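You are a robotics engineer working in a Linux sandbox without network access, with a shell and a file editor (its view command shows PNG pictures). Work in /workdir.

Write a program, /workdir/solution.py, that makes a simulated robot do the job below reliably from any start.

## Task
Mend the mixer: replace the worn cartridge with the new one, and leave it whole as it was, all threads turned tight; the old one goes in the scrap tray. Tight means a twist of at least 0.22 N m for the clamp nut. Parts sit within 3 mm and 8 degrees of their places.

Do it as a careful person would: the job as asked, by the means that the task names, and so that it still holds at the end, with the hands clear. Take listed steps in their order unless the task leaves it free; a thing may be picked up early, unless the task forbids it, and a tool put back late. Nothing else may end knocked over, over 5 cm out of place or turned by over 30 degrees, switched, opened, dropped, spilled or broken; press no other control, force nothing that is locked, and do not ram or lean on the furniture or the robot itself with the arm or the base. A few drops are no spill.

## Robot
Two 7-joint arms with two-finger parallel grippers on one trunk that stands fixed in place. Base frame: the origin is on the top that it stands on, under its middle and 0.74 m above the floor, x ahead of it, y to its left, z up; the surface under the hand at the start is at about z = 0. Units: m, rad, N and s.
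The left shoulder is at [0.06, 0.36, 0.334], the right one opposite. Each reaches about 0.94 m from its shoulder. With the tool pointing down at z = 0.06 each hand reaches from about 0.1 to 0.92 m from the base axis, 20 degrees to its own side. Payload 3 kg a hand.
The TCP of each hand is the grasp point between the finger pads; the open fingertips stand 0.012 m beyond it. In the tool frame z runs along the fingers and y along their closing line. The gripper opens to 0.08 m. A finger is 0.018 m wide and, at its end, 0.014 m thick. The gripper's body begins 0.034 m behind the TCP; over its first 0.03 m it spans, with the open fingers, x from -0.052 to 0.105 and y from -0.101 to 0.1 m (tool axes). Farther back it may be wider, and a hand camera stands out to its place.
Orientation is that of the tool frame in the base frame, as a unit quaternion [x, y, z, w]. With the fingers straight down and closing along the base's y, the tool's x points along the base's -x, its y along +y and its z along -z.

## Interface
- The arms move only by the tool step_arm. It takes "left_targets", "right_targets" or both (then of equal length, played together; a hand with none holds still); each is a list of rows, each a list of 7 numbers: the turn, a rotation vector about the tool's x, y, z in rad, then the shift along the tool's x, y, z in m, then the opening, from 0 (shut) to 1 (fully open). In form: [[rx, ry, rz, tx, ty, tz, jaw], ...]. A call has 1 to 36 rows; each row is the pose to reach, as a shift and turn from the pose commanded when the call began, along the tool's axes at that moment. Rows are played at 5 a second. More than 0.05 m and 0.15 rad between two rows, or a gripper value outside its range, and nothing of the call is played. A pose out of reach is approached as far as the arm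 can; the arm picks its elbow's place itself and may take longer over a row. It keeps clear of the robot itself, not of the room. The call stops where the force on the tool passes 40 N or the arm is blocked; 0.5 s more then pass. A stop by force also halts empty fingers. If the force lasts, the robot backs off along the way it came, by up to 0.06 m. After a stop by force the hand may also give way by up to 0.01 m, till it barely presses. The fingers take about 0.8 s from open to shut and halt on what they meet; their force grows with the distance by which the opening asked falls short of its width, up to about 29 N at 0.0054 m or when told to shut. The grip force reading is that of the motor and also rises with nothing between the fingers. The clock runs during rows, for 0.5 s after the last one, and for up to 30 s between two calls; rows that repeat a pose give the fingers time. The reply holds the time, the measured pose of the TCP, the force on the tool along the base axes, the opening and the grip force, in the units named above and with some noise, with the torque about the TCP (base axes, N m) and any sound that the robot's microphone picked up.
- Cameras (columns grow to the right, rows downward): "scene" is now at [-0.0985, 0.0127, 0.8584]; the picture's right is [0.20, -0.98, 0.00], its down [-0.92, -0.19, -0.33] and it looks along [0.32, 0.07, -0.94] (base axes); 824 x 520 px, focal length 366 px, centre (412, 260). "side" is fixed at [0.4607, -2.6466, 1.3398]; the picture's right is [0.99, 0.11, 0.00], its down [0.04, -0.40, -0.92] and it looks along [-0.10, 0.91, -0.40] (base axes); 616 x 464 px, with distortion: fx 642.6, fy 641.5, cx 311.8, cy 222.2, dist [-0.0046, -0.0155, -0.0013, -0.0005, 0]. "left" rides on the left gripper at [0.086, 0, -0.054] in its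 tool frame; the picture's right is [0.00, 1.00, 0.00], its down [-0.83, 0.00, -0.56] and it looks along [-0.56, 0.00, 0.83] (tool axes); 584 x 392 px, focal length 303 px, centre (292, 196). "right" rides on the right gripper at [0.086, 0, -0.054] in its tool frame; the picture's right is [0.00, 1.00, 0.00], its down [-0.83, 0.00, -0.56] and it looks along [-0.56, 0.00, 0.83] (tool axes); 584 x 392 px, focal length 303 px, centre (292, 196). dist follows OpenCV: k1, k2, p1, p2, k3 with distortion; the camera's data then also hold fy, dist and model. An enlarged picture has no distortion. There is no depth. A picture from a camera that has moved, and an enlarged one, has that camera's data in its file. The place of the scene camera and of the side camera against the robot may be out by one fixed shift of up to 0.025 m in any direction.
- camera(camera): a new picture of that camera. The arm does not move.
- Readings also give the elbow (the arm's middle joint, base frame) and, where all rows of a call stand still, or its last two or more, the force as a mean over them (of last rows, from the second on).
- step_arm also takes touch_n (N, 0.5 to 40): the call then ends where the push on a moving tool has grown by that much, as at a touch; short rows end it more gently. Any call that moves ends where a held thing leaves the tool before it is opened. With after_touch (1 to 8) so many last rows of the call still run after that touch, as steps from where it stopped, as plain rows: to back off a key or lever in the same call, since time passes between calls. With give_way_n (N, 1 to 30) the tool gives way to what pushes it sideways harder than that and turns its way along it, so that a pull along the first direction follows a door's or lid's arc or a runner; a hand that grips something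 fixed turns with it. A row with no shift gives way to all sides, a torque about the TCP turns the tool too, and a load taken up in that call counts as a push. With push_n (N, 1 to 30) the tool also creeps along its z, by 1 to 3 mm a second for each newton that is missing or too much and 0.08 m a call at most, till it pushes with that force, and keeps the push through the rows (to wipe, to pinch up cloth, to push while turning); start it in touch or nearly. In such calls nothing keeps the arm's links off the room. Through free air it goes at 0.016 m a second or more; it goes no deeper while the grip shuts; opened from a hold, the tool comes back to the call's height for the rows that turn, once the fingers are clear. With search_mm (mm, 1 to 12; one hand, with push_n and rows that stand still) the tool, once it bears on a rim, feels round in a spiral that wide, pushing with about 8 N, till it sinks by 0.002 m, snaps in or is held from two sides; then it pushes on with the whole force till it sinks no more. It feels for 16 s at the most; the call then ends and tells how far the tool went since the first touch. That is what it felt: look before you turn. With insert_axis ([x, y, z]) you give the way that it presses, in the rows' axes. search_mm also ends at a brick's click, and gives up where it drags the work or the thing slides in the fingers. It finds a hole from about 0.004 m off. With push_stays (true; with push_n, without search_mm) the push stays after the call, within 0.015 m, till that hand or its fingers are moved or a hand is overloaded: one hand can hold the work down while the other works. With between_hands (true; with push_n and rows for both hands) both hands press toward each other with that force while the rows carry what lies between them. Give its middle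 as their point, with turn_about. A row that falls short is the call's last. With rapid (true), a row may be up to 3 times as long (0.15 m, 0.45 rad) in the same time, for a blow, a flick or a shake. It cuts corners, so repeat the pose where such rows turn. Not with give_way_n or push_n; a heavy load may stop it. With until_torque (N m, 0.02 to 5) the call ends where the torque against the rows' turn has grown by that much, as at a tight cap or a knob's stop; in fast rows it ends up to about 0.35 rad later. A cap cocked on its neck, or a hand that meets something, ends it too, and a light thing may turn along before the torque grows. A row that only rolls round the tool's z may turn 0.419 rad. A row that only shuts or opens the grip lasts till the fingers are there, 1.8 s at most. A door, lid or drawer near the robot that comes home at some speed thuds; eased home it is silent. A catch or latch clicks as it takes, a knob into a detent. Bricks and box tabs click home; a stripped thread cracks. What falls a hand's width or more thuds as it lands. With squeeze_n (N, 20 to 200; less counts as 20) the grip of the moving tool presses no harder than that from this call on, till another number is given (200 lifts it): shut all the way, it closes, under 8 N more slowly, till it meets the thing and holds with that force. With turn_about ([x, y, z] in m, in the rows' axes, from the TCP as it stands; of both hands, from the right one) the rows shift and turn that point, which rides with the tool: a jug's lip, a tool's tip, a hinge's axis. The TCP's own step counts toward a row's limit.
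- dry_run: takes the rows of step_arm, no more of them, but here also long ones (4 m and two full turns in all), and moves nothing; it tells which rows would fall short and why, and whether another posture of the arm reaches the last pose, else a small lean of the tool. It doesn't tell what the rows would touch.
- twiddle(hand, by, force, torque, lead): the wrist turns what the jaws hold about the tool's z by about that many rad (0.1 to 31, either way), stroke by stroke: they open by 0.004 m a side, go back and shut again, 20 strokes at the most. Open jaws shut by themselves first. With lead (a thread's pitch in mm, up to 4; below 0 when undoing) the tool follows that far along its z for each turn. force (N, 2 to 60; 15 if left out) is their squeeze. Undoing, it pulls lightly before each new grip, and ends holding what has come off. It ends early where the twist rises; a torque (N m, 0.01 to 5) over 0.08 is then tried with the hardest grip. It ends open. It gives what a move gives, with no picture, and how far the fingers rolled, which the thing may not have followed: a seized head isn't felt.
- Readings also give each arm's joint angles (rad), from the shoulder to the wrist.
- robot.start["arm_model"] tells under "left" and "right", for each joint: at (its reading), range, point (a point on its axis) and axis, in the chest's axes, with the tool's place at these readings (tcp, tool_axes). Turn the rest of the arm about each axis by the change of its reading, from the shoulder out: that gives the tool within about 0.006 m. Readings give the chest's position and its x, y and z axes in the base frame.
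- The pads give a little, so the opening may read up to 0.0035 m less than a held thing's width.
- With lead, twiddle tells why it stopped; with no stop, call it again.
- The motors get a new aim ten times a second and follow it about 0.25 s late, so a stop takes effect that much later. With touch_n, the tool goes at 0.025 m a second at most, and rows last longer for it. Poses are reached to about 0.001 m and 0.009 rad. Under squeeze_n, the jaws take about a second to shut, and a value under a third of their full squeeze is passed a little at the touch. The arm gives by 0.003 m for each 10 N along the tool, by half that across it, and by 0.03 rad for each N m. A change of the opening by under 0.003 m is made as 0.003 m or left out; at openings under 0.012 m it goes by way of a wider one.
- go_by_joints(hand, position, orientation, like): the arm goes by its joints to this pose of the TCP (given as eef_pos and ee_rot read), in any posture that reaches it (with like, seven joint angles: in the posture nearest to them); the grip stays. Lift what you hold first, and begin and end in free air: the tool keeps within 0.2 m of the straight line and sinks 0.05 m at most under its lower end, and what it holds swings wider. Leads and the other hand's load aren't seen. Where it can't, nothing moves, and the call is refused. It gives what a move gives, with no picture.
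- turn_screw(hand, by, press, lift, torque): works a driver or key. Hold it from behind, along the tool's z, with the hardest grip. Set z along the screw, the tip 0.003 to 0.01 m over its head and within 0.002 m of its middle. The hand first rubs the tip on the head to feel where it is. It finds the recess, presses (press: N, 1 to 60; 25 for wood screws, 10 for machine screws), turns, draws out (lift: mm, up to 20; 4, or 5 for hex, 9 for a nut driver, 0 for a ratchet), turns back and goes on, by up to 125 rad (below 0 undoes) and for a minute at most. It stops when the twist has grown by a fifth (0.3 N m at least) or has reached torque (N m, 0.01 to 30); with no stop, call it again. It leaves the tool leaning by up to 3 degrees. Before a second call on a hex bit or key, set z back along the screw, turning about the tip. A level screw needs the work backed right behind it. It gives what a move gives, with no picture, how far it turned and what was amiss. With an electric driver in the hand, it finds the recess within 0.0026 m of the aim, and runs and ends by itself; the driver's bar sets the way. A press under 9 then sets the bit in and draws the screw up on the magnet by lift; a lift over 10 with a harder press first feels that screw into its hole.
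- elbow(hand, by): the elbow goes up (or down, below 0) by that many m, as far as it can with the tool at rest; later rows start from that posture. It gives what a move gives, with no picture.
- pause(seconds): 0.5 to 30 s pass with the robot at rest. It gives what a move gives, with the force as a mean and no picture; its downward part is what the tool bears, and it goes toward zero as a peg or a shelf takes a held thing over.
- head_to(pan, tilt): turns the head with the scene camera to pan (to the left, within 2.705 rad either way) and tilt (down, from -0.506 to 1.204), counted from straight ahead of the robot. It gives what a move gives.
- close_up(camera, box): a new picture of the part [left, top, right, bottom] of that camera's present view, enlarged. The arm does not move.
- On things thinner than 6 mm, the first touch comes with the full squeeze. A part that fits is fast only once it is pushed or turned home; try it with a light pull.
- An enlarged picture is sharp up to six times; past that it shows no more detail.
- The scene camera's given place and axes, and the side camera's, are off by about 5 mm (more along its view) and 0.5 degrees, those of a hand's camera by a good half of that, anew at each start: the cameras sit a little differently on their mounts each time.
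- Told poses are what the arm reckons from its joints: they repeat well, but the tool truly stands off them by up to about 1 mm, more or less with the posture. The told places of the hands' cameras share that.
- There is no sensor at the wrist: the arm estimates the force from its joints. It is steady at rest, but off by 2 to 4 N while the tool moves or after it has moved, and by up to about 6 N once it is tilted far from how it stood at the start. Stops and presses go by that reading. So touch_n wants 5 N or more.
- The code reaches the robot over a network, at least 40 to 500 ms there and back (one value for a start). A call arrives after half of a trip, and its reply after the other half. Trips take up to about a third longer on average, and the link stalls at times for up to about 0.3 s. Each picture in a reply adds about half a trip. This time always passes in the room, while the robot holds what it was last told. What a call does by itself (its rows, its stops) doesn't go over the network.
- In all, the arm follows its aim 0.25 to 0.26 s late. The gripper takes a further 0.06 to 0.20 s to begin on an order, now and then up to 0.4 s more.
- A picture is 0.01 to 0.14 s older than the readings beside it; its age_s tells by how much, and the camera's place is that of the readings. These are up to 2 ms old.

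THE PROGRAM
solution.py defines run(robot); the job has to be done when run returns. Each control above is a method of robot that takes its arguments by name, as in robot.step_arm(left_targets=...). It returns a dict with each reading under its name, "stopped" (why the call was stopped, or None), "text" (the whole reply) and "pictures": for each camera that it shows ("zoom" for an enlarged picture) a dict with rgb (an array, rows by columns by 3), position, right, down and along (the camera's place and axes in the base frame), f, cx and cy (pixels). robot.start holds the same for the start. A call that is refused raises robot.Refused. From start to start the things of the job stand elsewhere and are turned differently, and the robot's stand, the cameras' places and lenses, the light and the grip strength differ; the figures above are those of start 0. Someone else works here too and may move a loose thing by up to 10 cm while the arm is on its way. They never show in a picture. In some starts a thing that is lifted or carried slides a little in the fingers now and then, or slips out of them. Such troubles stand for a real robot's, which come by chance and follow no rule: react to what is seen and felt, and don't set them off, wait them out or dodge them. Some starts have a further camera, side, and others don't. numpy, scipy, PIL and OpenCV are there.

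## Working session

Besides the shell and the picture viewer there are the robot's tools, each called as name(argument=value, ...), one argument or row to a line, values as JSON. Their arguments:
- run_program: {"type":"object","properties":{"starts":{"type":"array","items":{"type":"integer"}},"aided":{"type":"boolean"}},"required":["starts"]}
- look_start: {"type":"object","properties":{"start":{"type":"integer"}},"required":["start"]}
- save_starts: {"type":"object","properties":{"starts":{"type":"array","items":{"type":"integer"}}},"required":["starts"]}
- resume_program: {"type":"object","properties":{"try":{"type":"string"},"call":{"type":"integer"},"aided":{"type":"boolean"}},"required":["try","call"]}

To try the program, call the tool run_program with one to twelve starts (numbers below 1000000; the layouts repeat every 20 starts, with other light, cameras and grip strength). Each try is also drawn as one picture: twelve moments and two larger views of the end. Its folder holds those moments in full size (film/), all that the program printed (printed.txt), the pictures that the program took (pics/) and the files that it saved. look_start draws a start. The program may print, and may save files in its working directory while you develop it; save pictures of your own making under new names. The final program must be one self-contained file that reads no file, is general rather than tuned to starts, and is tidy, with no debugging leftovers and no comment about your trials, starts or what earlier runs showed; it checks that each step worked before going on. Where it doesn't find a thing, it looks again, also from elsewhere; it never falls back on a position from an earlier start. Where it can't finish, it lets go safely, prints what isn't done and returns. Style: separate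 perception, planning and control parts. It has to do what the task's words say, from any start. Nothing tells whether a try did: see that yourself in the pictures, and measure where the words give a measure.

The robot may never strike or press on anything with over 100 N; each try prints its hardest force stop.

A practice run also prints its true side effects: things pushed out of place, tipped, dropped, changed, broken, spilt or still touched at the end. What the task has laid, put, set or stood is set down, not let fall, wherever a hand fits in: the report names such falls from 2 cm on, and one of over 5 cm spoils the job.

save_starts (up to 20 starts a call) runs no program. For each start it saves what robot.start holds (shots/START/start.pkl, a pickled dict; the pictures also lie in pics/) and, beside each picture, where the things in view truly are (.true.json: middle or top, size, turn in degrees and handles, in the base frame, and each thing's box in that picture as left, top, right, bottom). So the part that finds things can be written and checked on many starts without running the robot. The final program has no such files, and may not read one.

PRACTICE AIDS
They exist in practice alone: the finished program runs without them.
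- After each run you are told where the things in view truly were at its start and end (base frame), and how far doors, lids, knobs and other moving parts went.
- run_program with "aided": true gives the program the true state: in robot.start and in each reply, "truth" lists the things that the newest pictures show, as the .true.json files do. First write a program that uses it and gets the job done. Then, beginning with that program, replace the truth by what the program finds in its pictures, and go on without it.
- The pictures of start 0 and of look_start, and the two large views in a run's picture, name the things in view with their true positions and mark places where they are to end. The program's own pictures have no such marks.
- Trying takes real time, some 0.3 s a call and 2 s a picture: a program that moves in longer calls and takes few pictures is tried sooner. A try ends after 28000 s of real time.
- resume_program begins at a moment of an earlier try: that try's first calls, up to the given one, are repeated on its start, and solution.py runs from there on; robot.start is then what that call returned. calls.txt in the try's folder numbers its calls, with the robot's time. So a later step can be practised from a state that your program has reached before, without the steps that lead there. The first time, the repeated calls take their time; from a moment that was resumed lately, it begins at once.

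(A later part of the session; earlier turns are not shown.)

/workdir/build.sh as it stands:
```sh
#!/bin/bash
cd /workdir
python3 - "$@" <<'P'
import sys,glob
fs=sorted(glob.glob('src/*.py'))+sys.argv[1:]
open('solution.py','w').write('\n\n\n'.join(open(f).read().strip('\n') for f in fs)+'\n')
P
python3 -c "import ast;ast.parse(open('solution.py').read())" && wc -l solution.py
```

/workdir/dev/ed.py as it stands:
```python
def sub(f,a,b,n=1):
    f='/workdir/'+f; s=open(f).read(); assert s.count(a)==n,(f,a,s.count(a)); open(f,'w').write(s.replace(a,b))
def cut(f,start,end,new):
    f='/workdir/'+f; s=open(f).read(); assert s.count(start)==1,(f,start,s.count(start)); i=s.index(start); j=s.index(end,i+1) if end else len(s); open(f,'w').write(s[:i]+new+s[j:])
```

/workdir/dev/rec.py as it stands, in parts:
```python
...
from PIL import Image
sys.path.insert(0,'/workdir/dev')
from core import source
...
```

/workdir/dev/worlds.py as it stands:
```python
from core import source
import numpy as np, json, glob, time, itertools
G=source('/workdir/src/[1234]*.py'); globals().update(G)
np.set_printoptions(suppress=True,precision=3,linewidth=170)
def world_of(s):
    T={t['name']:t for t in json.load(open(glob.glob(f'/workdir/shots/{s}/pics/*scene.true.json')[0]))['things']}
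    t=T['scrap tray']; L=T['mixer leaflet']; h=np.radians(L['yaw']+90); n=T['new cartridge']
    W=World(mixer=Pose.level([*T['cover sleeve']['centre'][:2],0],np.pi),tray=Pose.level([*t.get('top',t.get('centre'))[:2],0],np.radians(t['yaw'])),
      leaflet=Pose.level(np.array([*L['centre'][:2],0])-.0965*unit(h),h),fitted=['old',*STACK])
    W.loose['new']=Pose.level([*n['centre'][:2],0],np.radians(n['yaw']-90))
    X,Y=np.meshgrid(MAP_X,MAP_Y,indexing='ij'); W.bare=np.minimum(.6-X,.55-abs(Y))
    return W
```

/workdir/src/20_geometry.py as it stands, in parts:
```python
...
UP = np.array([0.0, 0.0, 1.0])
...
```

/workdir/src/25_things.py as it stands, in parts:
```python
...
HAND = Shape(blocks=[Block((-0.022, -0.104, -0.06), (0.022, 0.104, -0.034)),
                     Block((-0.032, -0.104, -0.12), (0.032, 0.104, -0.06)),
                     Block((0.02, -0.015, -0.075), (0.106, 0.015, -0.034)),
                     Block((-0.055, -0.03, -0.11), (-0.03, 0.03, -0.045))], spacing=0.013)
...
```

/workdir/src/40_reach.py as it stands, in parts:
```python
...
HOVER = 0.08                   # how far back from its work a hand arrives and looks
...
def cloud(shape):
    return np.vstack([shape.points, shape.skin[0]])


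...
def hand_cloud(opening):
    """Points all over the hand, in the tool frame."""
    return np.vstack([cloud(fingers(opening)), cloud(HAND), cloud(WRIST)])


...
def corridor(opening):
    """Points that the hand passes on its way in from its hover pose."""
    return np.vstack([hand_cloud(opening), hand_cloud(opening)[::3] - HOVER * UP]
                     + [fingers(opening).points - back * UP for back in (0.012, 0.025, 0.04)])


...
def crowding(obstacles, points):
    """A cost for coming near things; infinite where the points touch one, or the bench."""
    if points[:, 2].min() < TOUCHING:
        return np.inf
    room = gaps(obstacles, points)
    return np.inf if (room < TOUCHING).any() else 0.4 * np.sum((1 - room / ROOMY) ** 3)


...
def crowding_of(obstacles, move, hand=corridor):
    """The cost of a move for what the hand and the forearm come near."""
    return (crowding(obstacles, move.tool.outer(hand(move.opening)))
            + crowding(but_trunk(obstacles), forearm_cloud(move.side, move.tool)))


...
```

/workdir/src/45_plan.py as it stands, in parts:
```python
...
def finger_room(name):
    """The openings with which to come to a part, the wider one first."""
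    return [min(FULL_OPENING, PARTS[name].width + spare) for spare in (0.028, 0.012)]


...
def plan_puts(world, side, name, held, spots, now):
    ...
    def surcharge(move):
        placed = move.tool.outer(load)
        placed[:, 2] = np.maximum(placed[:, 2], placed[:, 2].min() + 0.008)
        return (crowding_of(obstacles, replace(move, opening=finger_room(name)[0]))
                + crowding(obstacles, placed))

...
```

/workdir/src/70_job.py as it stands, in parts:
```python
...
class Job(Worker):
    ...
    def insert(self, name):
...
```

```bash
cd /workdir && cat dev/t_plan.py && cat > /tmp/e.py <<'E'
import sys; sys.path.insert(0,'/workdir/dev')
from ed import *
sub('src/40_reach.py','''    return np.vstack([hand_cloud(opening), hand_cloud(opening)[::3] - HOVER * UP]
''','''    return np.vstack([hand_cloud(opening), hand_cloud(opening)[::3] - HOVER * UP]
                     + [cloud(HAND)[::2] - back * UP for back in (0.025, 0.05)]
''')
sub('src/45_plan.py','''        return (crowding_of(obstacles, replace(move, opening=finger_room(name)[0]))
                + crowding(obstacles, placed))''','''        return (2 * crowding_of(obstacles, replace(move, opening=finger_room(name)[0]))
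                + crowding(obstacles, placed))''')
E
cd dev && (time python3 t_plan.py) > /tmp/before.txt 2>&1; python3 /tmp/e.py; (time python3 t_plan.py) > /tmp/after.txt 2>&1; tail -4 /tmp/before.txt; tail -4 /tmp/after.txt; cut -c1-220 /tmp/after.txt | head -30
```

```text
from worlds import *
import sys
def route(W,a,b,pts):
    r=next(plan_routes(W.obstacles(),'right',stance_of('right',a),b,pts),None)
    return -1 if r is None else round(100*max(t.origin[2] for t in r))
for s in [int(a) for a in sys.argv[1:]] or range(20):
    W=world_of(s); t0=time.time(); out=[]; now=rest_move('right').tool
    for n in (*STACK[::-1],'old'):
        m=next(plan_removals(W,'right',n,now)); held=m.tool.inverse()@W.seat(n); W.fitted.remove(n)
        tk=tray_takers(W) if n=='old' else ['right']
        p=next(plan_puts(W,'right',n,held,tray_spots(W) if n=='old' and 'right' in tk else bench_spots(W,n,{'right',tk[0]}),m.tool))
        h=route(W,m.tool.shifted(.06*UP),backed(p.tool,HOVER),hand_cloud(.06)); c=crowding_of(W.obstacles(),p)
        W.loose[n]=p.tool@held; now=p.tool
        out.append(f"{n[0]}{(W.loose[n].origin[:2]*100).round().astype(int)}h{h}c{c*100:.0f}")
    t1=time.time(); W.loose['old']=W.tray.shifted(.004*UP)
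    for n in ('new',*STACK):
        g=next(plan_grasps(W,n,['right'],True)); held=g.tool.inverse()@W.loose[n]
        out.append(f"{g.side[0]}{len(plan_fittings(W,g.side,n,held))}/{crowding_of(W.obstacles(n),g):.2f}")
        del W.loose[n]; W.fitted.append(n)
    print(s,*out,[x[0] for x in tk],f'{t1-t0:.1f} {time.time()-t1:.1f}s')

real	1m1.573s
user	1m1.662s
sys	0m0.060s

real	1m5.722s
user	1m5.676s
sys	0m0.076s
0 l[28 16]h20c0 s[ 36 -14]h18c0 n[38 14]h17c0 r[40 -4]h17c0 o[40  6]h18c0 r1/0.01 r22/0.02 r22/0.00 r22/0.00 r1/0.00 ['l'] 1.8 1.0s
1 l[26 24]h20c3 s[24 -2]h18c6 n[ 38 -20]h30c0 r[26 32]h17c6 o[12 -2]h18c3 r1/0.05 r22/0.09 r22/0.00 r22/0.06 r1/0.03 ['l'] 9.5 1.2s
2 l[32 -6]h20c0 s[28 24]h17c1 n[40 14]h17c1 r[12 14]h17c0 o[16 -4]h18c0 r1/0.00 r22/0.01 r22/0.01 r22/0.00 r1/0.00 ['r', 'l'] 1.9 1.1s
3 l[36  2]h20c1 s[38 14]h17c1 n[18 20]h17c0 r[10 12]h17c1 o[ 34 -13]h18c0 r1/0.00 r22/0.01 r22/0.03 r22/0.00 r1/0.01 ['r', 'l'] 1.6 1.1s
4 l[42  4]h20c0 s[34 -6]h18c0 n[28 24]h17c0 r[12 14]h17c0 o[ 24 -17]h18c0 r1/0.02 r22/0.01 r22/0.01 r22/0.00 r1/0.00 ['r', 'l'] 1.5 1.2s
5 l[42  4]h20c0 s[42 14]h17c0 n[28 -6]h17c0 r[28 24]h17c0 o[ 28 -20]h18c0 r1/0.07 r22/0.01 r22/0.00 r22/0.00 r1/0.00 ['r', 'l'] 1.6 1.1s
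6 l[42  4]h20c0 s[42 14]h17c0 n[40 -6]h18c0 r[28 24]h17c0 o[25 -9]h18c0 r1/0.01 r22/0.01 r22/0.00 r22/0.01 r1/0.00 ['r', 'l'] 1.6 1.1s
7 l[32 -4]h20c0 s[32  6]h17c0 n[14 14]h17c0 r[30 16]h17c0 o[ 34 -14]h18c0 r1/0.00 r22/0.02 r22/0.00 r22/0.01 r1/0.00 ['l'] 2.8 1.1s
8 l[38 14]h20c1 s[16 14]h18c1 n[32 24]h17c0 r[22 24]h17c0 o[38  6]h18c0 r1/0.04 r22/0.01 r22/0.00 r22/0.01 r1/0.00 ['l'] 2.3 1.0s
9 l[30 16]h20c0 s[12  8]h18c2 n[ 38 -18]h18c0 r[26 24]h17c0 o[ 32 -12]h18c0 r1/0.19 r22/0.02 r22/0.01 r22/0.02 r1/0.00 ['l'] 1.8 1.0s
10 l[20  0]h20c0 s[14  8]h17c1 n[ 40 -14]h18c0 r[40 10]h17c3 o[35  0]h18c0 r1/0.00 r22/0.00 r22/0.00 r22/0.03 r1/0.00 ['r', 'l'] 2.0 1.1s
11 l[14  2]h20c0 s[12 16]h18c1 n[32 -4]h17c0 r[36 22]h17c0 o[ 24 -12]h18c0 r1/0.00 r22/0.00 r22/0.02 r22/0.01 r1/0.00 ['r', 'l'] 1.9 1.0s
12 l[34 -4]h20c0 s[28 24]h17c1 n[14  2]h17c0 r[38 22]h17c0 o[ 19 -12]h18c0 r1/0.02 r22/0.00 r22/0.01 r22/0.00 r1/0.01 ['r', 'l'] 1.5 1.1s
13 l[24  0]h20c0 s[14  8]h17c1 n[32  2]h18c0 r[38 10]h17c1 o[ 34 -12]h18c0 r1/0.00 r22/0.01 r22/0.00 r22/0.03 r1/0.00 ['r', 'l'] 1.8 1.0s
14 l[42 10]h20c1 s[14  6]h17c0 n[44  0]h18c0 r[40 20]h17c1 o[30 -2]h18c0 r1/0.01 r22/0.01 r22/0.00 r22/0.00 r1/0.01 ['r', 'l'] 1.5 0.9s
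15 l[36 12]h20c0 s[22  0]h17c0 n[36 22]h17c0 r[40  2]h17c0 o[ 14 -10]h18c1 r1/0.00 r22/0.00 r22/0.00 r22/0.00 r1/0.00 ['r', 'l'] 1.5 1.2s
16 l[42  6]h20c0 s[28 16]h17c0 n[14 12]h18c0 r[38 16]h17c0 o[ 38 -14]h18c0 r0/0.00 r22/0.00 r22/0.00 r22/0.00 r1/0.00 ['r', 'l'] 1.6 1.5s
17 l[30  0]h20c0 s[14  6]h17c0 n[ 34 -10]h18c0 r[10 14]h17c2 o[ 21 -14]h18c0 r1/0.01 r22/0.02 r22/0.00 r22/0.00 r1/0.00 ['r', 'l'] 2.0 1.0s
18 l[38 -2]h20c0 s[28 24]h17c1 n[14  0]h17c3 r[ 42 -14]h17c0 o[ 28 -11]h18c0 r1/0.02 r22/0.00 r22/0.02 r22/0.00 r1/0.00 ['r', 'l'] 1.9 1.1s
19 l[28 16]h20c0 s[40 -4]h17c0 n[14  8]h18c2 r[36 14]h17c0 o[ 34 -22]h18c0 r0/0.00 r22/0.01 r22/0.02 r22/0.00 r1/0.00 ['r', 'l'] 1.5 1.0s

real	1m5.722s
user	1m5.676s
sys	0m0.076s
```

```bash
cd /workdir && cat dev/p_drag.py dev/p_drop.py; grep -v dry_run runs/026_start*/log.txt | grep -A8 'draw_out' | cut -c1-230 | head -30
```

```text
def run(robot):
    robot=_Robot(robot); job=Job(robot); W=job.world
    def drag(name,way=None,pitch=0.,share=0.):
        job.locate(name); pose=W.loose[name]; part=PARTS[name]; pts=cloud(part.shape)
        r=pose.outer(pts[np.hypot(*pts.T[:2])<part.radius+1e-4]); top=r[r[:,2]>r[:,2].max()-.0015]; ob=W.obstacles(name)
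        ways=[s for s in .05*unit(headings(16)) if gaps(ob,np.vstack([pose.outer(pts)+k*s+.002*UP for k in (.5,1)])).min()>.012]
        if way=='across': ways.sort(key=lambda s:abs(s@pose.axes[:,2]))
        elif way=='along': ways.sort(key=lambda s:-abs(s@pose.axes[:,2]))
        else: ways.sort(key=lambda s:cramp(ob,pose.outer(pts[::5])+s))
        def moves():
            for s in ways:
                touch=(1-share)*top.mean(0)+share*top[np.argmax(top@s)]
                for yaw in headings(16):
                    axes=tool_axes(yaw,pitch); tips=fingers(0.0).points@axes.T
                    m=Move('right',Pose(touch-tips[tips[:,2]<tips[:,2].min()+.001].mean(0),axes),0.,s)
                    if strain('right',m.tool)<.1 and crowding_of(ob,m)+crowding_of(ob,replace(m,tool=m.tool.shifted(s)))<.5: yield m
        old=_G['plan_drags']; _G['plan_drags']=lambda w,n:moves(); m0=pose.outer(part.shape.middle)
        try:
            job.draw_out(name); want=(job.leads[name]-m0)/.8; job.locate(name); p=W.loose[name]
            print(name,way,pitch,share,'tilt',round(np.degrees(pose.tilt)),'>',round(np.degrees(p.tilt)),'want',want*1000,'got',(p.outer(part.shape.middle)-m0)*1000)
        except Trouble as e: print(name,'trouble',e); job.recover()
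        finally: _G['plan_drags']=old
    try:
        for _,step in list(job.steps())[:5]: job.persist(step)
        for n in ('ring','nut','sleeve','lever'):
            drag(n); drag(n,pitch=-.25,share=1.)
        drag('ring',pitch=.8,share=.5); drag('new')
        drag('new','across'); drag('new','along'); drag('new','across',.8); drag('new','along',-.25,1.)
    except Exception: print(_tb.format_exc()[-900:])
_rng=np.random.default_rng(); _drops={}; _atravel=Arm.travel; _jtravel=Job.travel
DROPS=dict(lever=2,sleeve=2,nut=1,ring=1,old=1,new=2)
def _travel(self,move,back=0.0):
    name=self.load
    if name and not _S.get('rescuing') and _drops.get(name,0)<DROPS[name] and _rng.random()<.6:
        def cutshort(arm,poses,opening=None):
            Arm.travel=_atravel
            k=int(_rng.integers(1,max(2,min(len(poses),20)))); rows=arm.rows((poses+poses[-1:]*3)[:k+2])
            for row in rows[arm.side+'_targets'][k-1:]: row[6]=1.0
            arm.call('step_arm',**rows); arm.set_opening(0.0); _drops[name]=_drops.get(name,0)+1
            log('DROPPED',name,arm.tool.origin*1000); raise Slipped('(dropped for practice)')
        Arm.travel=cutshort
    try: return _jtravel(self,move,back)
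    finally: Arm.travel=_atravel
Job.travel=_travel
TRIES=12
runs/026_start3/log.txt: 176  387.2  > draw_out ring
runs/026_start3/log.txt: 178  388.7    > unwind
runs/026_start3/log.txt: 180  393.2      . go_by_joints   [ 98.8 121.4 329.8] [0.8, -0.2, 0.4] [1.44, -0.19, 0.049, 2.29, 0.009, 1.04, -0.007]
runs/026_start3/log.txt: 182  396.5    = go right [ 99.1 119.9  22.1] twist,pitch,roll [-5. -0.  0.]
runs/026_start3/log.txt: 185  402.7    . step_arm {'push_n': 7.0}  [ 99.6 120.4  22. ] [-0.1, 0.2, 5.3] 
runs/026_start3/log.txt: 186  405.8    . step_arm {'push_n': 7.0} stopped in row 13 (right hand): the arm was blocked (hand on something outside); the commanded pose is now the [ 69.9 151.1  22.1] [1.1, -1.2, 1.8] 
runs/026_start3/log.txt: 187  408.0  > inspect ring [ 70.9 148.2   5.1]
runs/026_start3/log.txt: 189  409.3    = go right [ 70.9 148.2 100. ] twist,pitch,roll [-1. -0.  0.]
runs/026_start3/log.txt: 190  409.3    = examine ring 1 m0.81 at[ 67.4 150.9   0.3] tilt 0 ERR[-0.6 -0.1  0.3] (true tilt 0)
--
runs/026_start3/log.txt: 190  409.3  > draw_out ring
runs/026_start3/log.txt: 192  413.6    = go right [ 81.6 152.7  23.9] twist,pitch,roll [-70. -14.   0.]
runs/026_start3/log.txt: 195  419.8    . step_arm {'push_n': 7.0}  [ 82.1 152.2  23.8] [-0.3, -0.3, 6.0] 
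runs/026_start3/log.txt: 196  422.0    . step_arm {'push_n': 7.0} stopped in row 9 (right hand): the force on the tool passed its limit at 40 N (the readings are from after the [108.7 152.5  22.8] [-0.9, 1.0, 1.4] 
runs/026_start3/log.txt: 197  424.2  > inspect ring [107.4 151.    5.3]
runs/026_start3/log.txt: 199  428.2    = go right [107.4 151.  100. ] twist,pitch,roll [-28.  -0.   0.]
runs/026_start3/log.txt: 200  428.2    = examine ring 1 m0.81 at[ 91.1 155.1   0.3] tilt 0 ERR[-0.9 -0.9  0.3] (true tilt 0)
runs/026_start3/log.txt: 200  428.2  = inspect at[ 91.1 155.1   0.3] tilt 0 ERR[-0.9 -0.9  0.3] (true tilt 0)
runs/026_start3/log.txt: 200  428.2  > draw_out nut
runs/026_start3/log.txt: 202  431.2    = go right [180.1 200.9  33.8] twist,pitch,roll [-35.  -0.   0.]
runs/026_start3/log.txt: 205  437.4    . step_arm {'push_n': 7.0}  [180.5 201.5  34.3] [0.6, -1.0, 7.2] 
runs/026_start3/log.txt: 206  440.6    . step_arm {'push_n': 7.0}  [226.2 221.   34.4] [0.1, -0.5, 5.9] 
runs/026_start3/log.txt: 207  442.8  > inspect nut [217.  216.2  11. ]
runs/026_start3/log.txt: 209  444.1    = go right [217.  216.2 106. ] twist,pitch,roll [-38.  -0.   0.]
runs/026_start3/log.txt: 210  444.1    = examine nut 1 m0.64 at[225.4 220.2  -0. ] tilt 0 ERR[-0.6  0.2 -0. ] (true tilt 0)
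runs/026_start3/log.txt: 210  444.1  = inspect at[225.4 220.2  -0. ] tilt 0 ERR[-0.6  0.2 -0. ] (true tilt 0)
runs/026_start3/log.txt: 210  444.1  > draw_out nut
runs/026_start3/log.txt: 212  447.9    = go right [229.9 244.1  35.4] twist,pitch,roll [-83. -14.   0.]
runs/026_start3/log.txt: 215  454.1    . step_arm {'push_n': 7.0}  [230.8 244.8  36.1] [-1.3, -1.3, 7.0] 
runs/026_start3/log.txt: 216  457.3    . step_arm {'push_n': 7.0}  [250.1 291.2  35.9] [-1.1, -1.4, 7.5] 
```

```bash
cd /workdir && cat src/38_find.py src/39_eyes.py
```

```text
# How far a thing's shift and turn may be from a guess: standing level, and lying anyhow
LEVEL = np.array([0.004, 0.004, 0.0004, 0.005, 0.005, 0.15])
ANYHOW = np.array([0.004, 0.004, 0.004, 0.2, 0.2, 0.2])
CLUES = {"lever": "grey", "sleeve": "grey", "nut": "brass", "ring": "black", "old": "brass",
         "new": "blue"}


def headings(count, span=2 * np.pi):
    return np.arange(count) * span / count


def best_of(sightings, least):
    """The pose of the first sighting, if it has this merit."""
    return sightings[0].pose if sightings and sightings[0].merit >= least else None


def find_mixer(view):
    """The whole mixer anywhere on the bench. Its height is left free, for a camera that is off."""
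    guesses = [Pose.level([x, y, 0], heading) for x in (0.15, 0.3, 0.45)
               for y in (-0.3, -0.15, 0.0, 0.15, 0.3) for heading in headings(24)]
    return best_of(search(view, WHOLE_MIXER, guesses, 0.08, LEVEL * [2, 2, 25, 1, 1, 1],
                          step=0.008, swing=0.13), 0.38)


def find_tray(view, others):
    guesses = [Pose.level(spot, heading) for heading in headings(12, np.pi)
               for spot in blobs(view, view.colours["red"], 0.015, 0.05, 2)]
    return best_of(search(view, TRAY, guesses, 0.04, LEVEL, others=others, step=0.005,
                          swing=0.13), 0.25)


def find_leaflet(view, others):
    """The leaflet that leans at the back of the bench and faces the robot."""
    guesses = [Pose.level([x, y, 0], heading) for x in (0.35, 0.55) for y in (-0.2, 0.0, 0.2)
               for heading in np.linspace(-0.6, 0.6, 11)]
    return best_of(search(view, LEAFLET, guesses, 0.11, LEVEL * [2, 2, 10, 4, 4, 1], others=others,
                          step=0.014, swing=0.06), 0.4)


def attitudes(name):
    """The ways in which a part can come to rest, as (axes, count of headings that differ)."""
    upright, lying, inverted = (turn([0, angle, 0]) for angle in (0, np.pi / 2, np.pi))
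    if name == "lever":
        return [(upright, 24), (turn([np.pi, 0, 0]) @ turn([0, 0.06, 0]), 24),
                (turn([0, 0.17, 0]) @ turn([np.pi / 2, 0, 0]), 24),
                (turn([0, 0.17, 0]) @ turn([-np.pi / 2, 0, 0]), 24)]
    if name in ("old", "new"):
        return [(upright, 3), (lying, 24)]
    if name == "ring":
        return [(upright, 1), (lying, 11)]
    return [(upright, 1), (inverted, 1), (lying, 24)]


def resting_poses(name, spot, floor):
    """The poses of a part that rests on this floor with its middle over the spot."""
    part = PARTS[name]
    for axes, count in attitudes(name):
        for heading in headings(count):
            pose = Pose(np.zeros(3), turn(heading * UP) @ axes)
            middle = pose.outer(part.shape.middle)
            yield pose.shifted([spot[0] - middle[0], spot[1] - middle[1], floor - part.lowest(pose)])


def find_at(view, world, name, spot, others, reach=0.02):
    """Sightings of a part that rests near a spot in whatever way."""
    floors = {world.floor(spot + 0.02 * unit(angle)) for angle in headings(6)}
    guesses = [pose for floor in floors for pose in resting_poses(name, spot, floor)]
    return search(view, PARTS[name].shape, guesses, reach, LEVEL * [1, 1, 2, 6, 6, 1],
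                  others=others, swing=0.13)


def find_on_mixer(view, world, name, others):
    """Sightings of a part that is on its seat, or caught or perched above it. A cartridge is caught
    by its foot, and what goes over it by its hole."""
    part, plugs_in = PARTS[name], name not in STACK
    heights = np.arange(part.seat, max(part.entry, world.summit) + 0.003, 0.004)
    angles = headings(24 if name == "lever" else 3 if plugs_in else 1)
    guesses = [world.mixer.shifted(height * UP).turned(angle * UP)
               for height in heights for angle in angles]
    if name != "lever":
        pivot = np.zeros(3) if plugs_in else part.shape.middle
        guesses += [guess.turned(tilt * unit(angle), guess.outer(pivot))
                    for guess in guesses[::len(angles)][-4 if plugs_in else 1:]
                    for tilt in (0.15, 0.35, 0.55) for angle in headings(12)]
    return search(view, part.shape, guesses, 0.004, ANYHOW * 0.5, others=others, step=0.002,
                  swing=0.13)


def find_leaning(view, world, name, spot, others):
    """Sightings of a part near a spot that is propped up on something."""
    part, guesses = PARTS[name], []
    for resting in list(resting_poses(name, spot, 0.0))[::2 if name == "lever" else 1]:
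        for tilt in (0.3, 0.6) if name == "ring" else (0.35,):
            for angle in headings(8 if resting.tilt < 0.1 or resting.tilt > 3.1 else 4):
                pose = resting.turned(tilt * unit(resting.heading + angle),
                                      resting.outer(part.shape.middle))
                guesses.append(pose.shifted((world.floor(spot) / 2 - part.lowest(pose)) * UP))
    return search(view, part.shape, guesses, 0.016, ANYHOW, others=others, step=0.004, swing=0.13)


def find_anywhere(view, world, name, others):
    """The best sighting of a part on the mixer, and at each place on the bench that has its colour
    and is not accounted for."""
    backdrops = (TRAY,) if CLUES[name] == "grey" else (TRAY, PLATE)
    known = [thing for thing in others + TRUNK if thing[0] not in backdrops]
    clue = view.colours[CLUES[name]] * ~cover(view, known)
    spots = blobs(view, clue, 0.015, PARTS[name].radius, 6,
                  ndimage.binary_erosion(world.bench, iterations=5))
    found = [find_at(view, world, name, spot, others, 0.04 if name == "lever" else 0.025)
             for spot in spots] + [find_on_mixer(view, world, name, others)]
    return sorted((sightings[0] for sightings in found), key=lambda sighting: -sighting.merit)


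def turn_to_tab(views, poses, others):
    """The turn of the new cartridge's poses in these views that brings x to its tab, and by how
    many edge points that quarter leads. The square stem tells the heading but for quarter turns."""
    def evidence(detail, angle):
        turned = [pose.turned(angle * pose.axes[:, 2]) for pose in poses]
        found = [edge_support(view, detail, pose, [*others, (PARTS["new"].shape, pose)])
                 for view, pose in zip(views, turned)]
        return sum((support - 0.25) * count for support, count in found)

    angles = max(headings(30, np.pi / 2), key=partial(evidence, STEM_ALONE)) + headings(4)
    scores = np.array([max(evidence(TAB_ALONE, angle + slack) for slack in (-0.05, 0.0, 0.05))
                       for angle in angles])
    return angles[scores.argmax()], np.diff(np.sort(scores))[-1]
# =============================================================================
# Perception: the cameras, and what they tell about the bench
# =============================================================================

SURE, MAYBE = 0.37, 0.23   # merits of a sighting
NOWHERE = Pose.level([0, 0, 0])


class Camera:
    """One camera. carrier: gives the present pose of what it is mounted on."""

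    def __init__(self, robot, name, carrier=lambda: NOWHERE):
        self.robot, self.name, self.carrier = robot, name, carrier
        self.lens = View(robot.start["pictures"][name])
        self.place = carrier().inverse() @ self.lens.told
        self.mount = None

    def view(self, point=None, size=0.0):
        """A new picture, enlarged to show about this much round a point."""
        whole = self.lens.size
        half, middle = whole / 2, whole / 2
        if point is not None:
            across, down, depth = (self.carrier() @ self.place).inner(point)
            scale = self.lens.focal / max(depth, 0.02)
            half = half * np.clip(scale * size / whole[1], 1 / 6, 1)
            middle = np.clip(self.lens.centre + scale * np.array([across, down]), half, whole - half)
        box = [int(round(edge)) for edge in (*(middle - half), *(middle + half))]
        return View(self.robot.close_up(camera=self.name, box=box)["pictures"]["zoom"], self.mount)


def fit_mount(views, world, mixer_doubt):
    """How a hand camera sits on its mount and where the mixer stands, from views of the mixer
    that go by the camera's told pose; and how well the worst of the views bears that out."""
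    def mount_of(numbers):
        return Pose(numbers[:3], turn(numbers[3:6]))

    def mixer_of(numbers):
        return world.mixer.turned(numbers[8] * UP).shifted([*numbers[6:8], 0.0])

    def seeming(index, height, numbers):
        told, wobble = views[index].told, numbers[9:].reshape(-1, 3)[index]
        return (told @ mount_of(numbers).inverse() @ told.inverse()
                @ mixer_of(numbers).shifted(height * UP + wobble))

    def misses(numbers):
        pixels = [view.project(seeming(index, 0.0, numbers).outer(corners))
                  - view.project(plates[index].outer(corners)) for index, view in enumerate(views)]
        return np.r_[numbers / doubt, np.ravel(pixels) / 4]

    doubt = np.r_[[0.003, 0.003, 0.005], [0.006] * 3, mixer_doubt, [0.0004] * 3 * len(views)]
    screens, corners = world.sights("plate", "leaflet"), np.array(SCREWS)[:, :3]
    plates = [search(view, PLATE, [world.mixer], 0.02, LEVEL * [1, 1, 10, 1, 1, 0.2],
                     others=screens)[0].pose for view in views]
    numbers = least_squares(misses, 0 * doubt, x_scale=doubt).x
    sightings = [(view, PLATE, partial(seeming, index, 0.0)) for index, view in enumerate(views)]
    numbers = fit_edges(sightings, doubt, (6, 4, 3), screens, numbers)
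    top = PARTS[world.fitted[-1]] if world.fitted else None
    shape, height = (top.shape, top.seat) if top else (BODY, 0.0)
    sightings += [(view, shape, partial(seeming, index, height)) for index, view in enumerate(views)]
    numbers = fit_edges(sightings, doubt, (5, 3, 2, 1.5),
                        [thing for thing in screens if thing[0] is not shape], numbers)
    support = min(edge_support(view, PLATE, seeming(index, 0.0, numbers), screens)[0]
                  for index, view in enumerate(views))
    return mount_of(numbers), mixer_of(numbers), support


def bench_maps(view, world):
    """Where the bench top is, and how far each place on it is from anything but bare bench."""
    blue = ndimage.binary_opening(top_map(view, view.colours["bench"]) > 0.5, iterations=2)
    patches, _ = ndimage.label(blue)
    sizes = np.bincount(patches.ravel())
    large = np.isin(patches, 1 + np.flatnonzero(sizes[1:] > 0.1 * sizes[1:].max()))
    hull = cv2.convexHull(cv2.findNonZero(large.astype(np.uint8)))
    bench = cv2.fillConvexPoly(np.zeros(blue.shape, np.uint8), hull, 1).astype(bool)
    behind_known = top_map(view, cover(view, world.sights("leaflet"), 4)) > 0.1
    return bench, MAP_CELL * ndimage.distance_transform_edt(bench & (blue | behind_known))


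def is_bare(view, place, radius, screens):
    """Whether the bench is bare round a place, as far as it shows past these things."""
    points = place + lattice(*[np.arange(-radius, radius, 0.003)] * 2, [0.0])
    pixels = view.project(points[np.linalg.norm(points - place, axis=1) < radius])
    pixels = pixels[view.frames(pixels) & (sample(np.float32(cover(view, screens, 8)), pixels) < 0.1)]
    return len(pixels) < 20 or np.mean(sample(view.colours["bench"], pixels) < 0.3) < 0.1


def examine(views, world, name, spot, screens):
    """The merit of the best sighting of a part near a spot, however it lies, and its pose in each
    view. The last view is searched, and all are used to measure it."""
    shape, view = PARTS[name].shape, views[-1]
    if np.linalg.norm((spot - world.mixer.origin)[:2]) < 0.03:
        searches = [partial(find_on_mixer, view, world, name, screens)]
    else:
        searches = [partial(find_at, view, world, name, spot, screens),
                    partial(find_leaning, view, world, name, spot, screens)]
    best = None
    for find in searches:
        for rough in find()[:3]:
            for doubt, bonus in ((LEVEL, 1.1), (ANYHOW, 1.0)) if len(views) > 1 else ((LEVEL, 1.1),):
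                poses = reconcile(views, shape, rough.pose, doubt, screens)
                merit = bonus * np.mean([rate(each, shape, pose, screens).merit
                                         for each, pose in zip(views, poses)])
                if best is None or merit > best[0]:
                    best = merit, poses
        if best[0] > 1.25 * SURE:
            break
    return best


def find_again(view, name, pose, screens):
    """A part's pose if it still lies about as it did, else None. Where it shows right at the
    expected place, a weaker sighting will do."""
    found = search(view, PARTS[name].shape, [pose], 0.012, LEVEL * [1, 1, 2, 2, 2, 1],
                   others=screens, swing=0.13)
    unmoved = np.linalg.norm(found[0].pose.origin - pose.origin) < 0.003
    return best_of(found, (SURE + MAYBE) / 2 if unmoved else SURE)


def find_in_hand(view, name, tool, held, screens):
    """A held part's pose in the tool frame, or None. Most likely it has at most slid down between
    the pads; any other shift or swing has to show clearly."""
    shape, frame, expected = PARTS[name].shape, tool.axes[:, [2, 0, 1]], tool @ held
    fall = tool.axes[:, 1] * tool.axes[2, 1] - UP
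    best = slide(view, shape, expected, fall, 0.014, [0.002, 0.0002, 0.0003, 0.006, 0.002, 0.002],
                 frame, screens)
    for swings in ((0.0,), np.linspace(-0.6, 0.6, 13)):
        guesses = [expected.turned(swing * tool.axes[:, 1], tool.origin) for swing in swings]
        free = search(view, shape, guesses, 0.014, [0.004, 0.002, 0.0004, 0.08, 0.006, 0.04], frame,
                      screens, 0.002)[0]
        best = free if free.merit > best.merit + 0.1 else best
        if best.merit >= SURE:
            break
    pose = best_of([best], (SURE + MAYBE) / 2)
    return None if pose is None else tool.inverse() @ pose


def measure_on_mixer(view, name, seat, screens):
    """A sighting of a part on the mixer's axis, at whatever height it has got to."""
    return slide(view, PARTS[name].shape, seat.shifted(0.012 * UP), UP, 0.016,
                 [0.0003, 0.0003, 0.002, 0.015, 0.015, 0.07], others=screens)
```

```bash
cd /workdir && ./build.sh dev/trace.py dev/p_drag.py
```

```text
2405 solution.py
```

run_program(
  starts=[3,7],
  aided=true,
)

```text
start 3: the program ran to its end; ended at 729 s after 354 calls; force stops 0; side effects: none; picture: runs/029_start3/film.png
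truly, at the start (base frame, m): new cartridge middle [0.276, 0.172, 0.036], turned -100.0 degrees; cover sleeve middle [0.232, 0.05, 0.104], turned -90.0 degrees; mixer lever middle [0.202, 0.05, 0.139], turned -90.0 degrees; scrap tray top [0.336, -0.133, 0.004], turned -75.0 degrees; mixer leaflet middle [0.574, 0.127, 0.133], turned -84.0 degrees
truly, at the end (base frame, m): new cartridge middle [0.368, 0.253, 0.019], turned -43.0 degrees; pressure ring middle [0.098, 0.156, 0.005], turned -102.0 degrees; clamp nut middle [0.243, 0.263, 0.011], turned 51.0 degrees; cover sleeve middle [0.382, 0.135, 0.027], turned -161.0 degrees; mixer lever middle [0.385, 0.027, 0.016], turned -84.0 degrees; worn cartridge middle [0.23, 0.05, 0.104], turned -90.0 degrees; scrap tray top [0.336, -0.133, 0.004], turned -75.0 degrees; mixer leaflet middle [0.574, 0.127, 0.133], turned -84.0 degrees; scrap tray middle [0.336, -0.133, 0.014], turned -75.0 degrees
ring None 0.0 0.0 tilt 0 > 0 want [-35.4  35.4   0. ] got [-34.7  34.    0.2]
ring None -0.25 1.0 tilt 0 > 0 want [50.  0.  0.] got [32.5  1.9 -0. ]
nut None 0.0 0.0 tilt 0 > 0 want [46.2 19.1  0. ] got [43.1 17.7  0. ]
nut None -0.25 1.0 tilt 0 > 0 want [19.1 46.2  0. ] got [19.1 45.  -0.1]
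sleeve None 0.0 0.0 tilt 0 > 0 want [ 19.1 -46.2   0. ] got [ 18.8 -44.6   0.3]
sleeve None -0.25 1.0 tilt 0 > 90 want [-19.1  46.2   0. ] got [-17.7  39.1  10.7]
lever None 0.0 0.0 tilt 0 > 0 want [ 35.4 -35.4   0. ] got [ 35.3 -34.6   0.2]
lever None -0.25 1.0 tilt 0 > 1 want [19.1 46.2  0. ] got [18.  43.7  0.1]
ring trouble no hand gets there
new None 0.0 0.0 tilt 0 > 90 want [35.4 35.4  0. ] got [ 37.5  40.2 -19.8]
new across 0.0 0.0 tilt 90 > 90 want [ 46.2 -19.1   0. ] got [29.6 -3.3  0.2]
new along 0.0 0.0 tilt 90 > 90 want [35.4 35.4  0. ] got [37.  33.7 -0.5]
new trouble no hand gets there
new along -0.25 1.0 tilt 90 > 90 want [35.4 35.4  0. ] got [-11.4   8.5   0.4]

start 7: the program ran to its end; ended at 629 s after 323 calls; force stops 0; side effects: none; picture: runs/029_start7/film.png
truly, at the start (base frame, m): new cartridge middle [0.217, 0.182, 0.036], turned -145.0 degrees; cover sleeve middle [0.182, 0.0, 0.104], turned -90.0 degrees; mixer lever middle [0.152, 0.0, 0.139], turned -90.0 degrees; scrap tray top [0.159, -0.24, 0.004], turned -98.0 degrees; mixer leaflet middle [0.505, 0.009, 0.133], turned -84.0 degrees
truly, at the end (base frame, m): new cartridge middle [0.291, 0.222, 0.017], turned 112.0 degrees; pressure ring middle [0.311, 0.143, 0.005], turned -129.0 degrees; clamp nut middle [0.077, 0.106, 0.011], turned -132.0 degrees; cover sleeve middle [0.286, 0.029, 0.016], turned -84.0 degrees; mixer lever middle [0.307, -0.096, 0.016], turned -89.0 degrees; worn cartridge middle [0.18, 0.0, 0.104], turned -89.0 degrees; scrap tray top [0.159, -0.24, 0.004], turned -98.0 degrees; mixer leaflet middle [0.505, 0.009, 0.133], turned -84.0 degrees
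ring None 0.0 0.0 tilt 0 > 0 want [-35.4 -35.4   0. ] got [-35.2 -35.8  -0. ]
ring None -0.25 1.0 tilt 0 > 1 want [46.2 19.1  0. ] got [46.  18.6  0. ]
nut None 0.0 0.0 tilt 0 > 1 want [-50.   0.   0.] got [-63.  -33.3  -0.2]
nut trouble no hand gets there
sleeve None 0.0 0.0 tilt 0 > 0 want [-35.4 -35.4   0. ] got [-34.3 -33.6  -0. ]
sleeve None -0.25 1.0 tilt 0 > 0 want [35.4 35.4  0. ] got [0.8 3.3 0.2]
lever None 0.0 0.0 tilt 0 > 1 want [ 19.1 -46.2   0. ] got [ 19.7 -46.2   0.1]
lever None -0.25 1.0 tilt 1 > 1 want [-35.4 -35.4   0. ] got [-4.5 -6.8 -0.1]
ring trouble no hand gets there
new None 0.0 0.0 tilt 0 > 90 want [46.2 19.1  0. ] got [ 51.1  19.8 -20. ]
new across 0.0 0.0 tilt 90 > 90 want [-19.1  46.2   0. ] got [-4.2 11.6  0.1]
new along 0.0 0.0 tilt 90 > 90 want [46.2 19.1  0. ] got [44.3 19.  -0.2]
new trouble no hand gets there
new along -0.25 1.0 tilt 89 > 89 want [46.2 19.1  0. ] got [ 0.  -0.1  0.3]
```

```bash
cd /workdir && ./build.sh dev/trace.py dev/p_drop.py
```

```text
2392 solution.py
```

run_program(
  starts=[21,27,28,30,35,38],
  aided=true,
)

```text
start 21: the program ran to its end; ended at 937 s after 402 calls; force stops 0; side effects: mx old was dropped, not set down; picture: runs/030_start21/film.png
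truly, at the start (base frame, m): new cartridge middle [0.174, -0.03, 0.036], turned -22.0 degrees; cover sleeve middle [0.182, 0.1, 0.104], turned -90.0 degrees; mixer lever middle [0.152, 0.1, 0.139], turned -90.0 degrees; scrap tray top [0.101, -0.131, 0.004], turned -89.0 degrees; mixer leaflet middle [0.406, 0.104, 0.133], turned -101.0 degrees
truly, at the end (base frame, m): new cartridge middle [0.175, -0.036, 0.036], turned -22.0 degrees; pressure ring middle [0.4, -0.2, 0.005], turned -80.0 degrees; clamp nut middle [0.244, -0.03, 0.011], turned -98.0 degrees; cover sleeve middle [0.261, 0.32, 0.016], turned -48.0 degrees; mixer lever middle [0.209, 0.227, 0.016], turned -79.0 degrees; worn cartridge middle [0.17, 0.013, 0.017], turned 106.0 degrees; scrap tray top [0.101, -0.131, 0.004], turned -89.0 degrees
trying again: (dropped for practice)
trying again: (dropped for practice)
trying again: (dropped for practice)
trying again: no hand gets there
trying again: no hand gets there
trying again: no hand gets there
trying again: no hand gets there
trying again: no hand gets there
trying again: no hand gets there
trying again: no hand gets there
trying again: no hand gets there
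trying again: no hand gets there
trying again: no hand gets there
Stopped: no hand gets there. Not done: put the worn cartridge in the scrap tray; fit the new cartridge; fit the pressure ring; fit the clamp nut; fit the cover sleeve; fit the lever; see that the worn cartridge is in the tray, and clear the hands
cpu 184 calls 402

start 27: the program ran to its end; ended at 1262 s after 591 calls; force stops 0; side effects: none; picture: runs/030_start27/film.png
truly, at the start (base frame, m): new cartridge middle [0.217, 0.182, 0.036], turned -145.0 degrees; cover sleeve middle [0.182, 0.0, 0.104], turned -90.0 degrees; mixer lever middle [0.152, 0.0, 0.139], turned -90.0 degrees; scrap tray top [0.159, -0.24, 0.004], turned -98.0 degrees; mixer leaflet middle [0.505, 0.009, 0.133], turned -84.0 degrees
truly, at the end (base frame, m): cover sleeve middle [0.182, 0.0, 0.104], turned -130.0 degrees; mixer lever middle [0.152, 0.0, 0.139], turned -90.0 degrees; worn cartridge middle [0.168, -0.225, 0.04], turned -25.0 degrees; scrap tray top [0.159, -0.24, 0.004], turned -98.0 degrees
trying again: (dropped for practice)
trying again: (dropped for practice)
trying again: (dropped for practice)
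trying again: no hand gets there
trying again: (dropped for practice)
trying again: no hand gets there
trying again: (dropped for practice)
trying again: (dropped for practice)
The mixer is whole again, and the worn cartridge is in the scrap tray.
cpu 106 calls 591

start 28: the program ran to its end; ended at 1522 s after 742 calls; force stops 0; side effects: none; picture: runs/030_start28/film.png
truly, at the start (base frame, m): new cartridge middle [0.276, 0.157, 0.036], turned -58.0 degrees; cover sleeve middle [0.282, 0.0, 0.104], turned -90.0 degrees; mixer lever middle [0.252, 0.0, 0.139], turned -90.0 degrees; scrap tray top [0.166, -0.141, 0.004], turned -120.0 degrees; mixer leaflet middle [0.509, -0.03, 0.133], turned -110.0 degrees
truly, at the end (base frame, m): cover sleeve middle [0.282, 0.0, 0.104], turned -63.0 degrees; mixer lever middle [0.252, -0.001, 0.139], turned -89.0 degrees; worn cartridge middle [0.166, -0.141, 0.02], turned -114.0 degrees; scrap tray top [0.166, -0.141, 0.004], turned -120.0 degrees
trying again: (dropped for practice)
trying again: (dropped for practice)
trying again: (dropped for practice)
trying again: (dropped for practice)
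trying again: (dropped for practice)
trying again: the right hand met something on its way in
trying again: a part slipped out of the right hand
trying again: (dropped for practice)
trying again: (dropped for practice)
trying again: (dropped for practice)
The mixer is whole again, and the worn cartridge is in the scrap tray.
cpu 155 calls 742

start 30: the program ran to its end; ended at 1195 s after 533 calls; force stops 0; side effects: mx lever was dropped, not set down; mx new was dropped, not set down; picture: runs/030_start30/film.png
truly, at the start (base frame, m): new cartridge middle [0.406, 0.185, 0.036], turned 123.0 degrees; cover sleeve middle [0.282, 0.15, 0.104], turned -90.0 degrees; mixer lever middle [0.252, 0.15, 0.139], turned -90.0 degrees; scrap tray top [0.35, -0.005, 0.004], turned -55.0 degrees; mixer leaflet middle [0.565, 0.142, 0.133], turned -86.0 degrees
truly, at the end (base frame, m): new cartridge middle [0.28, 0.15, 0.104], turned -90.0 degrees; cover sleeve middle [0.282, 0.15, 0.104], turned -79.0 degrees; mixer lever middle [0.252, 0.15, 0.139], turned -90.0 degrees; worn cartridge middle [0.371, -0.034, 0.04], turned 130.0 degrees; scrap tray top [0.376, -0.034, 0.004], turned -41.0 degrees
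trying again: (dropped for practice)
trying again: (dropped for practice)
trying again: (dropped for practice)
trying again: (dropped for practice)
trying again: (dropped for practice)
trying again: (dropped for practice)
trying again: (dropped for practice)
The mixer is whole again, and the worn cartridge is in the scrap tray.
cpu 127 calls 533

start 35: the program ran to its end; ended at 2354 s after 3811 calls; force stops 0; side effects: none; picture: runs/030_start35/film.png
truly, at the start (base frame, m): new cartridge middle [0.312, 0.018, 0.036], turned -175.0 degrees; cover sleeve middle [0.232, 0.15, 0.104], turned -90.0 degrees; mixer lever middle [0.202, 0.15, 0.139], turned -90.0 degrees; scrap tray top [0.128, -0.104, 0.004], turned -72.0 degrees; mixer leaflet middle [0.579, 0.202, 0.133], turned -94.0 degrees
truly, at the end (base frame, m): new cartridge middle [0.312, 0.018, 0.036], turned -175.0 degrees; clamp nut middle [0.232, 0.15, 0.103], turned -90.0 degrees; cover sleeve middle [0.244, 0.155, 0.122], turned -94.0 degrees; mixer lever middle [0.408, 0.075, 0.013], turned -84.0 degrees; worn cartridge middle [0.23, 0.15, 0.104], turned -90.0 degrees; scrap tray top [0.128, -0.104, 0.004], turned -72.0 degrees; mixer leaflet middle [0.579, 0.202, 0.133], turned -94.0 degrees
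trying again: (dropped for practice)
trying again: (dropped for practice)
trying again: the cover sleeve is nowhere to be seen
trying again: the cover sleeve is nowhere to be seen
trying again: the right arm refused a move: it found no way there; nothing moved
trying again: no hand gets there
trying again: no hand gets there
trying again: no hand gets there
trying again: no hand gets there
trying again: no hand gets there
trying again: no hand gets there
trying again: no hand gets there
Stopped: no hand gets there. Not done: take off the cover sleeve; take off the clamp nut; take off the pressure ring; put the worn cartridge in the scrap tray; fit the new cartridge; fit the pressure ring; fit the clamp nut; fit the cover sleeve; fit the lever; see that the worn cartridge is in the tray, and clear the hands
cpu 394 calls 3811

start 38: the program ran to its end; ended at 1266 s after 519 calls; force stops 0; side effects: mx old was dropped, not set down; picture: runs/030_start38/film.png
truly, at the start (base frame, m): new cartridge middle [0.107, 0.105, 0.036], turned 60.0 degrees; cover sleeve middle [0.282, 0.1, 0.104], turned -90.0 degrees; mixer lever middle [0.252, 0.1, 0.139], turned -90.0 degrees; scrap tray top [0.28, -0.114, 0.004], turned -110.0 degrees; mixer leaflet middle [0.52, 0.159, 0.133], turned -78.0 degrees; scrap tray middle [0.28, -0.114, 0.014], turned -110.0 degrees
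truly, at the end (base frame, m): new cartridge middle [0.107, 0.105, 0.036], turned 60.0 degrees; pressure ring middle [0.42, -0.137, 0.005], turned -120.0 degrees; clamp nut middle [0.16, -0.02, 0.011], turned -87.0 degrees; cover sleeve middle [0.28, 0.24, 0.016], turned -85.0 degrees; mixer lever middle [0.35, -0.015, 0.016], turned -106.0 degrees; worn cartridge middle [0.246, -0.012, 0.019], turned 75.0 degrees; scrap tray top [0.279, -0.115, 0.004], turned -110.0 degrees; mixer leaflet middle [0.52, 0.159, 0.133], turned -78.0 degrees
trying again: (dropped for practice)
trying again: (dropped for practice)
trying again: the worn cartridge is nowhere to be seen
trying again: no hand gets there
trying again: no hand gets there
trying again: no hand gets there
trying again: no hand gets there
trying again: no hand gets there
trying again: no hand gets there
trying again: no hand gets there
trying again: no hand gets there
trying again: no hand gets there
Stopped: no hand gets there. Not done: put the worn cartridge in the scrap tray; fit the new cartridge; fit the pressure ring; fit the clamp nut; fit the cover sleeve; fit the lever; see that the worn cartridge is in the tray, and clear the hands
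cpu 226 calls 519
```

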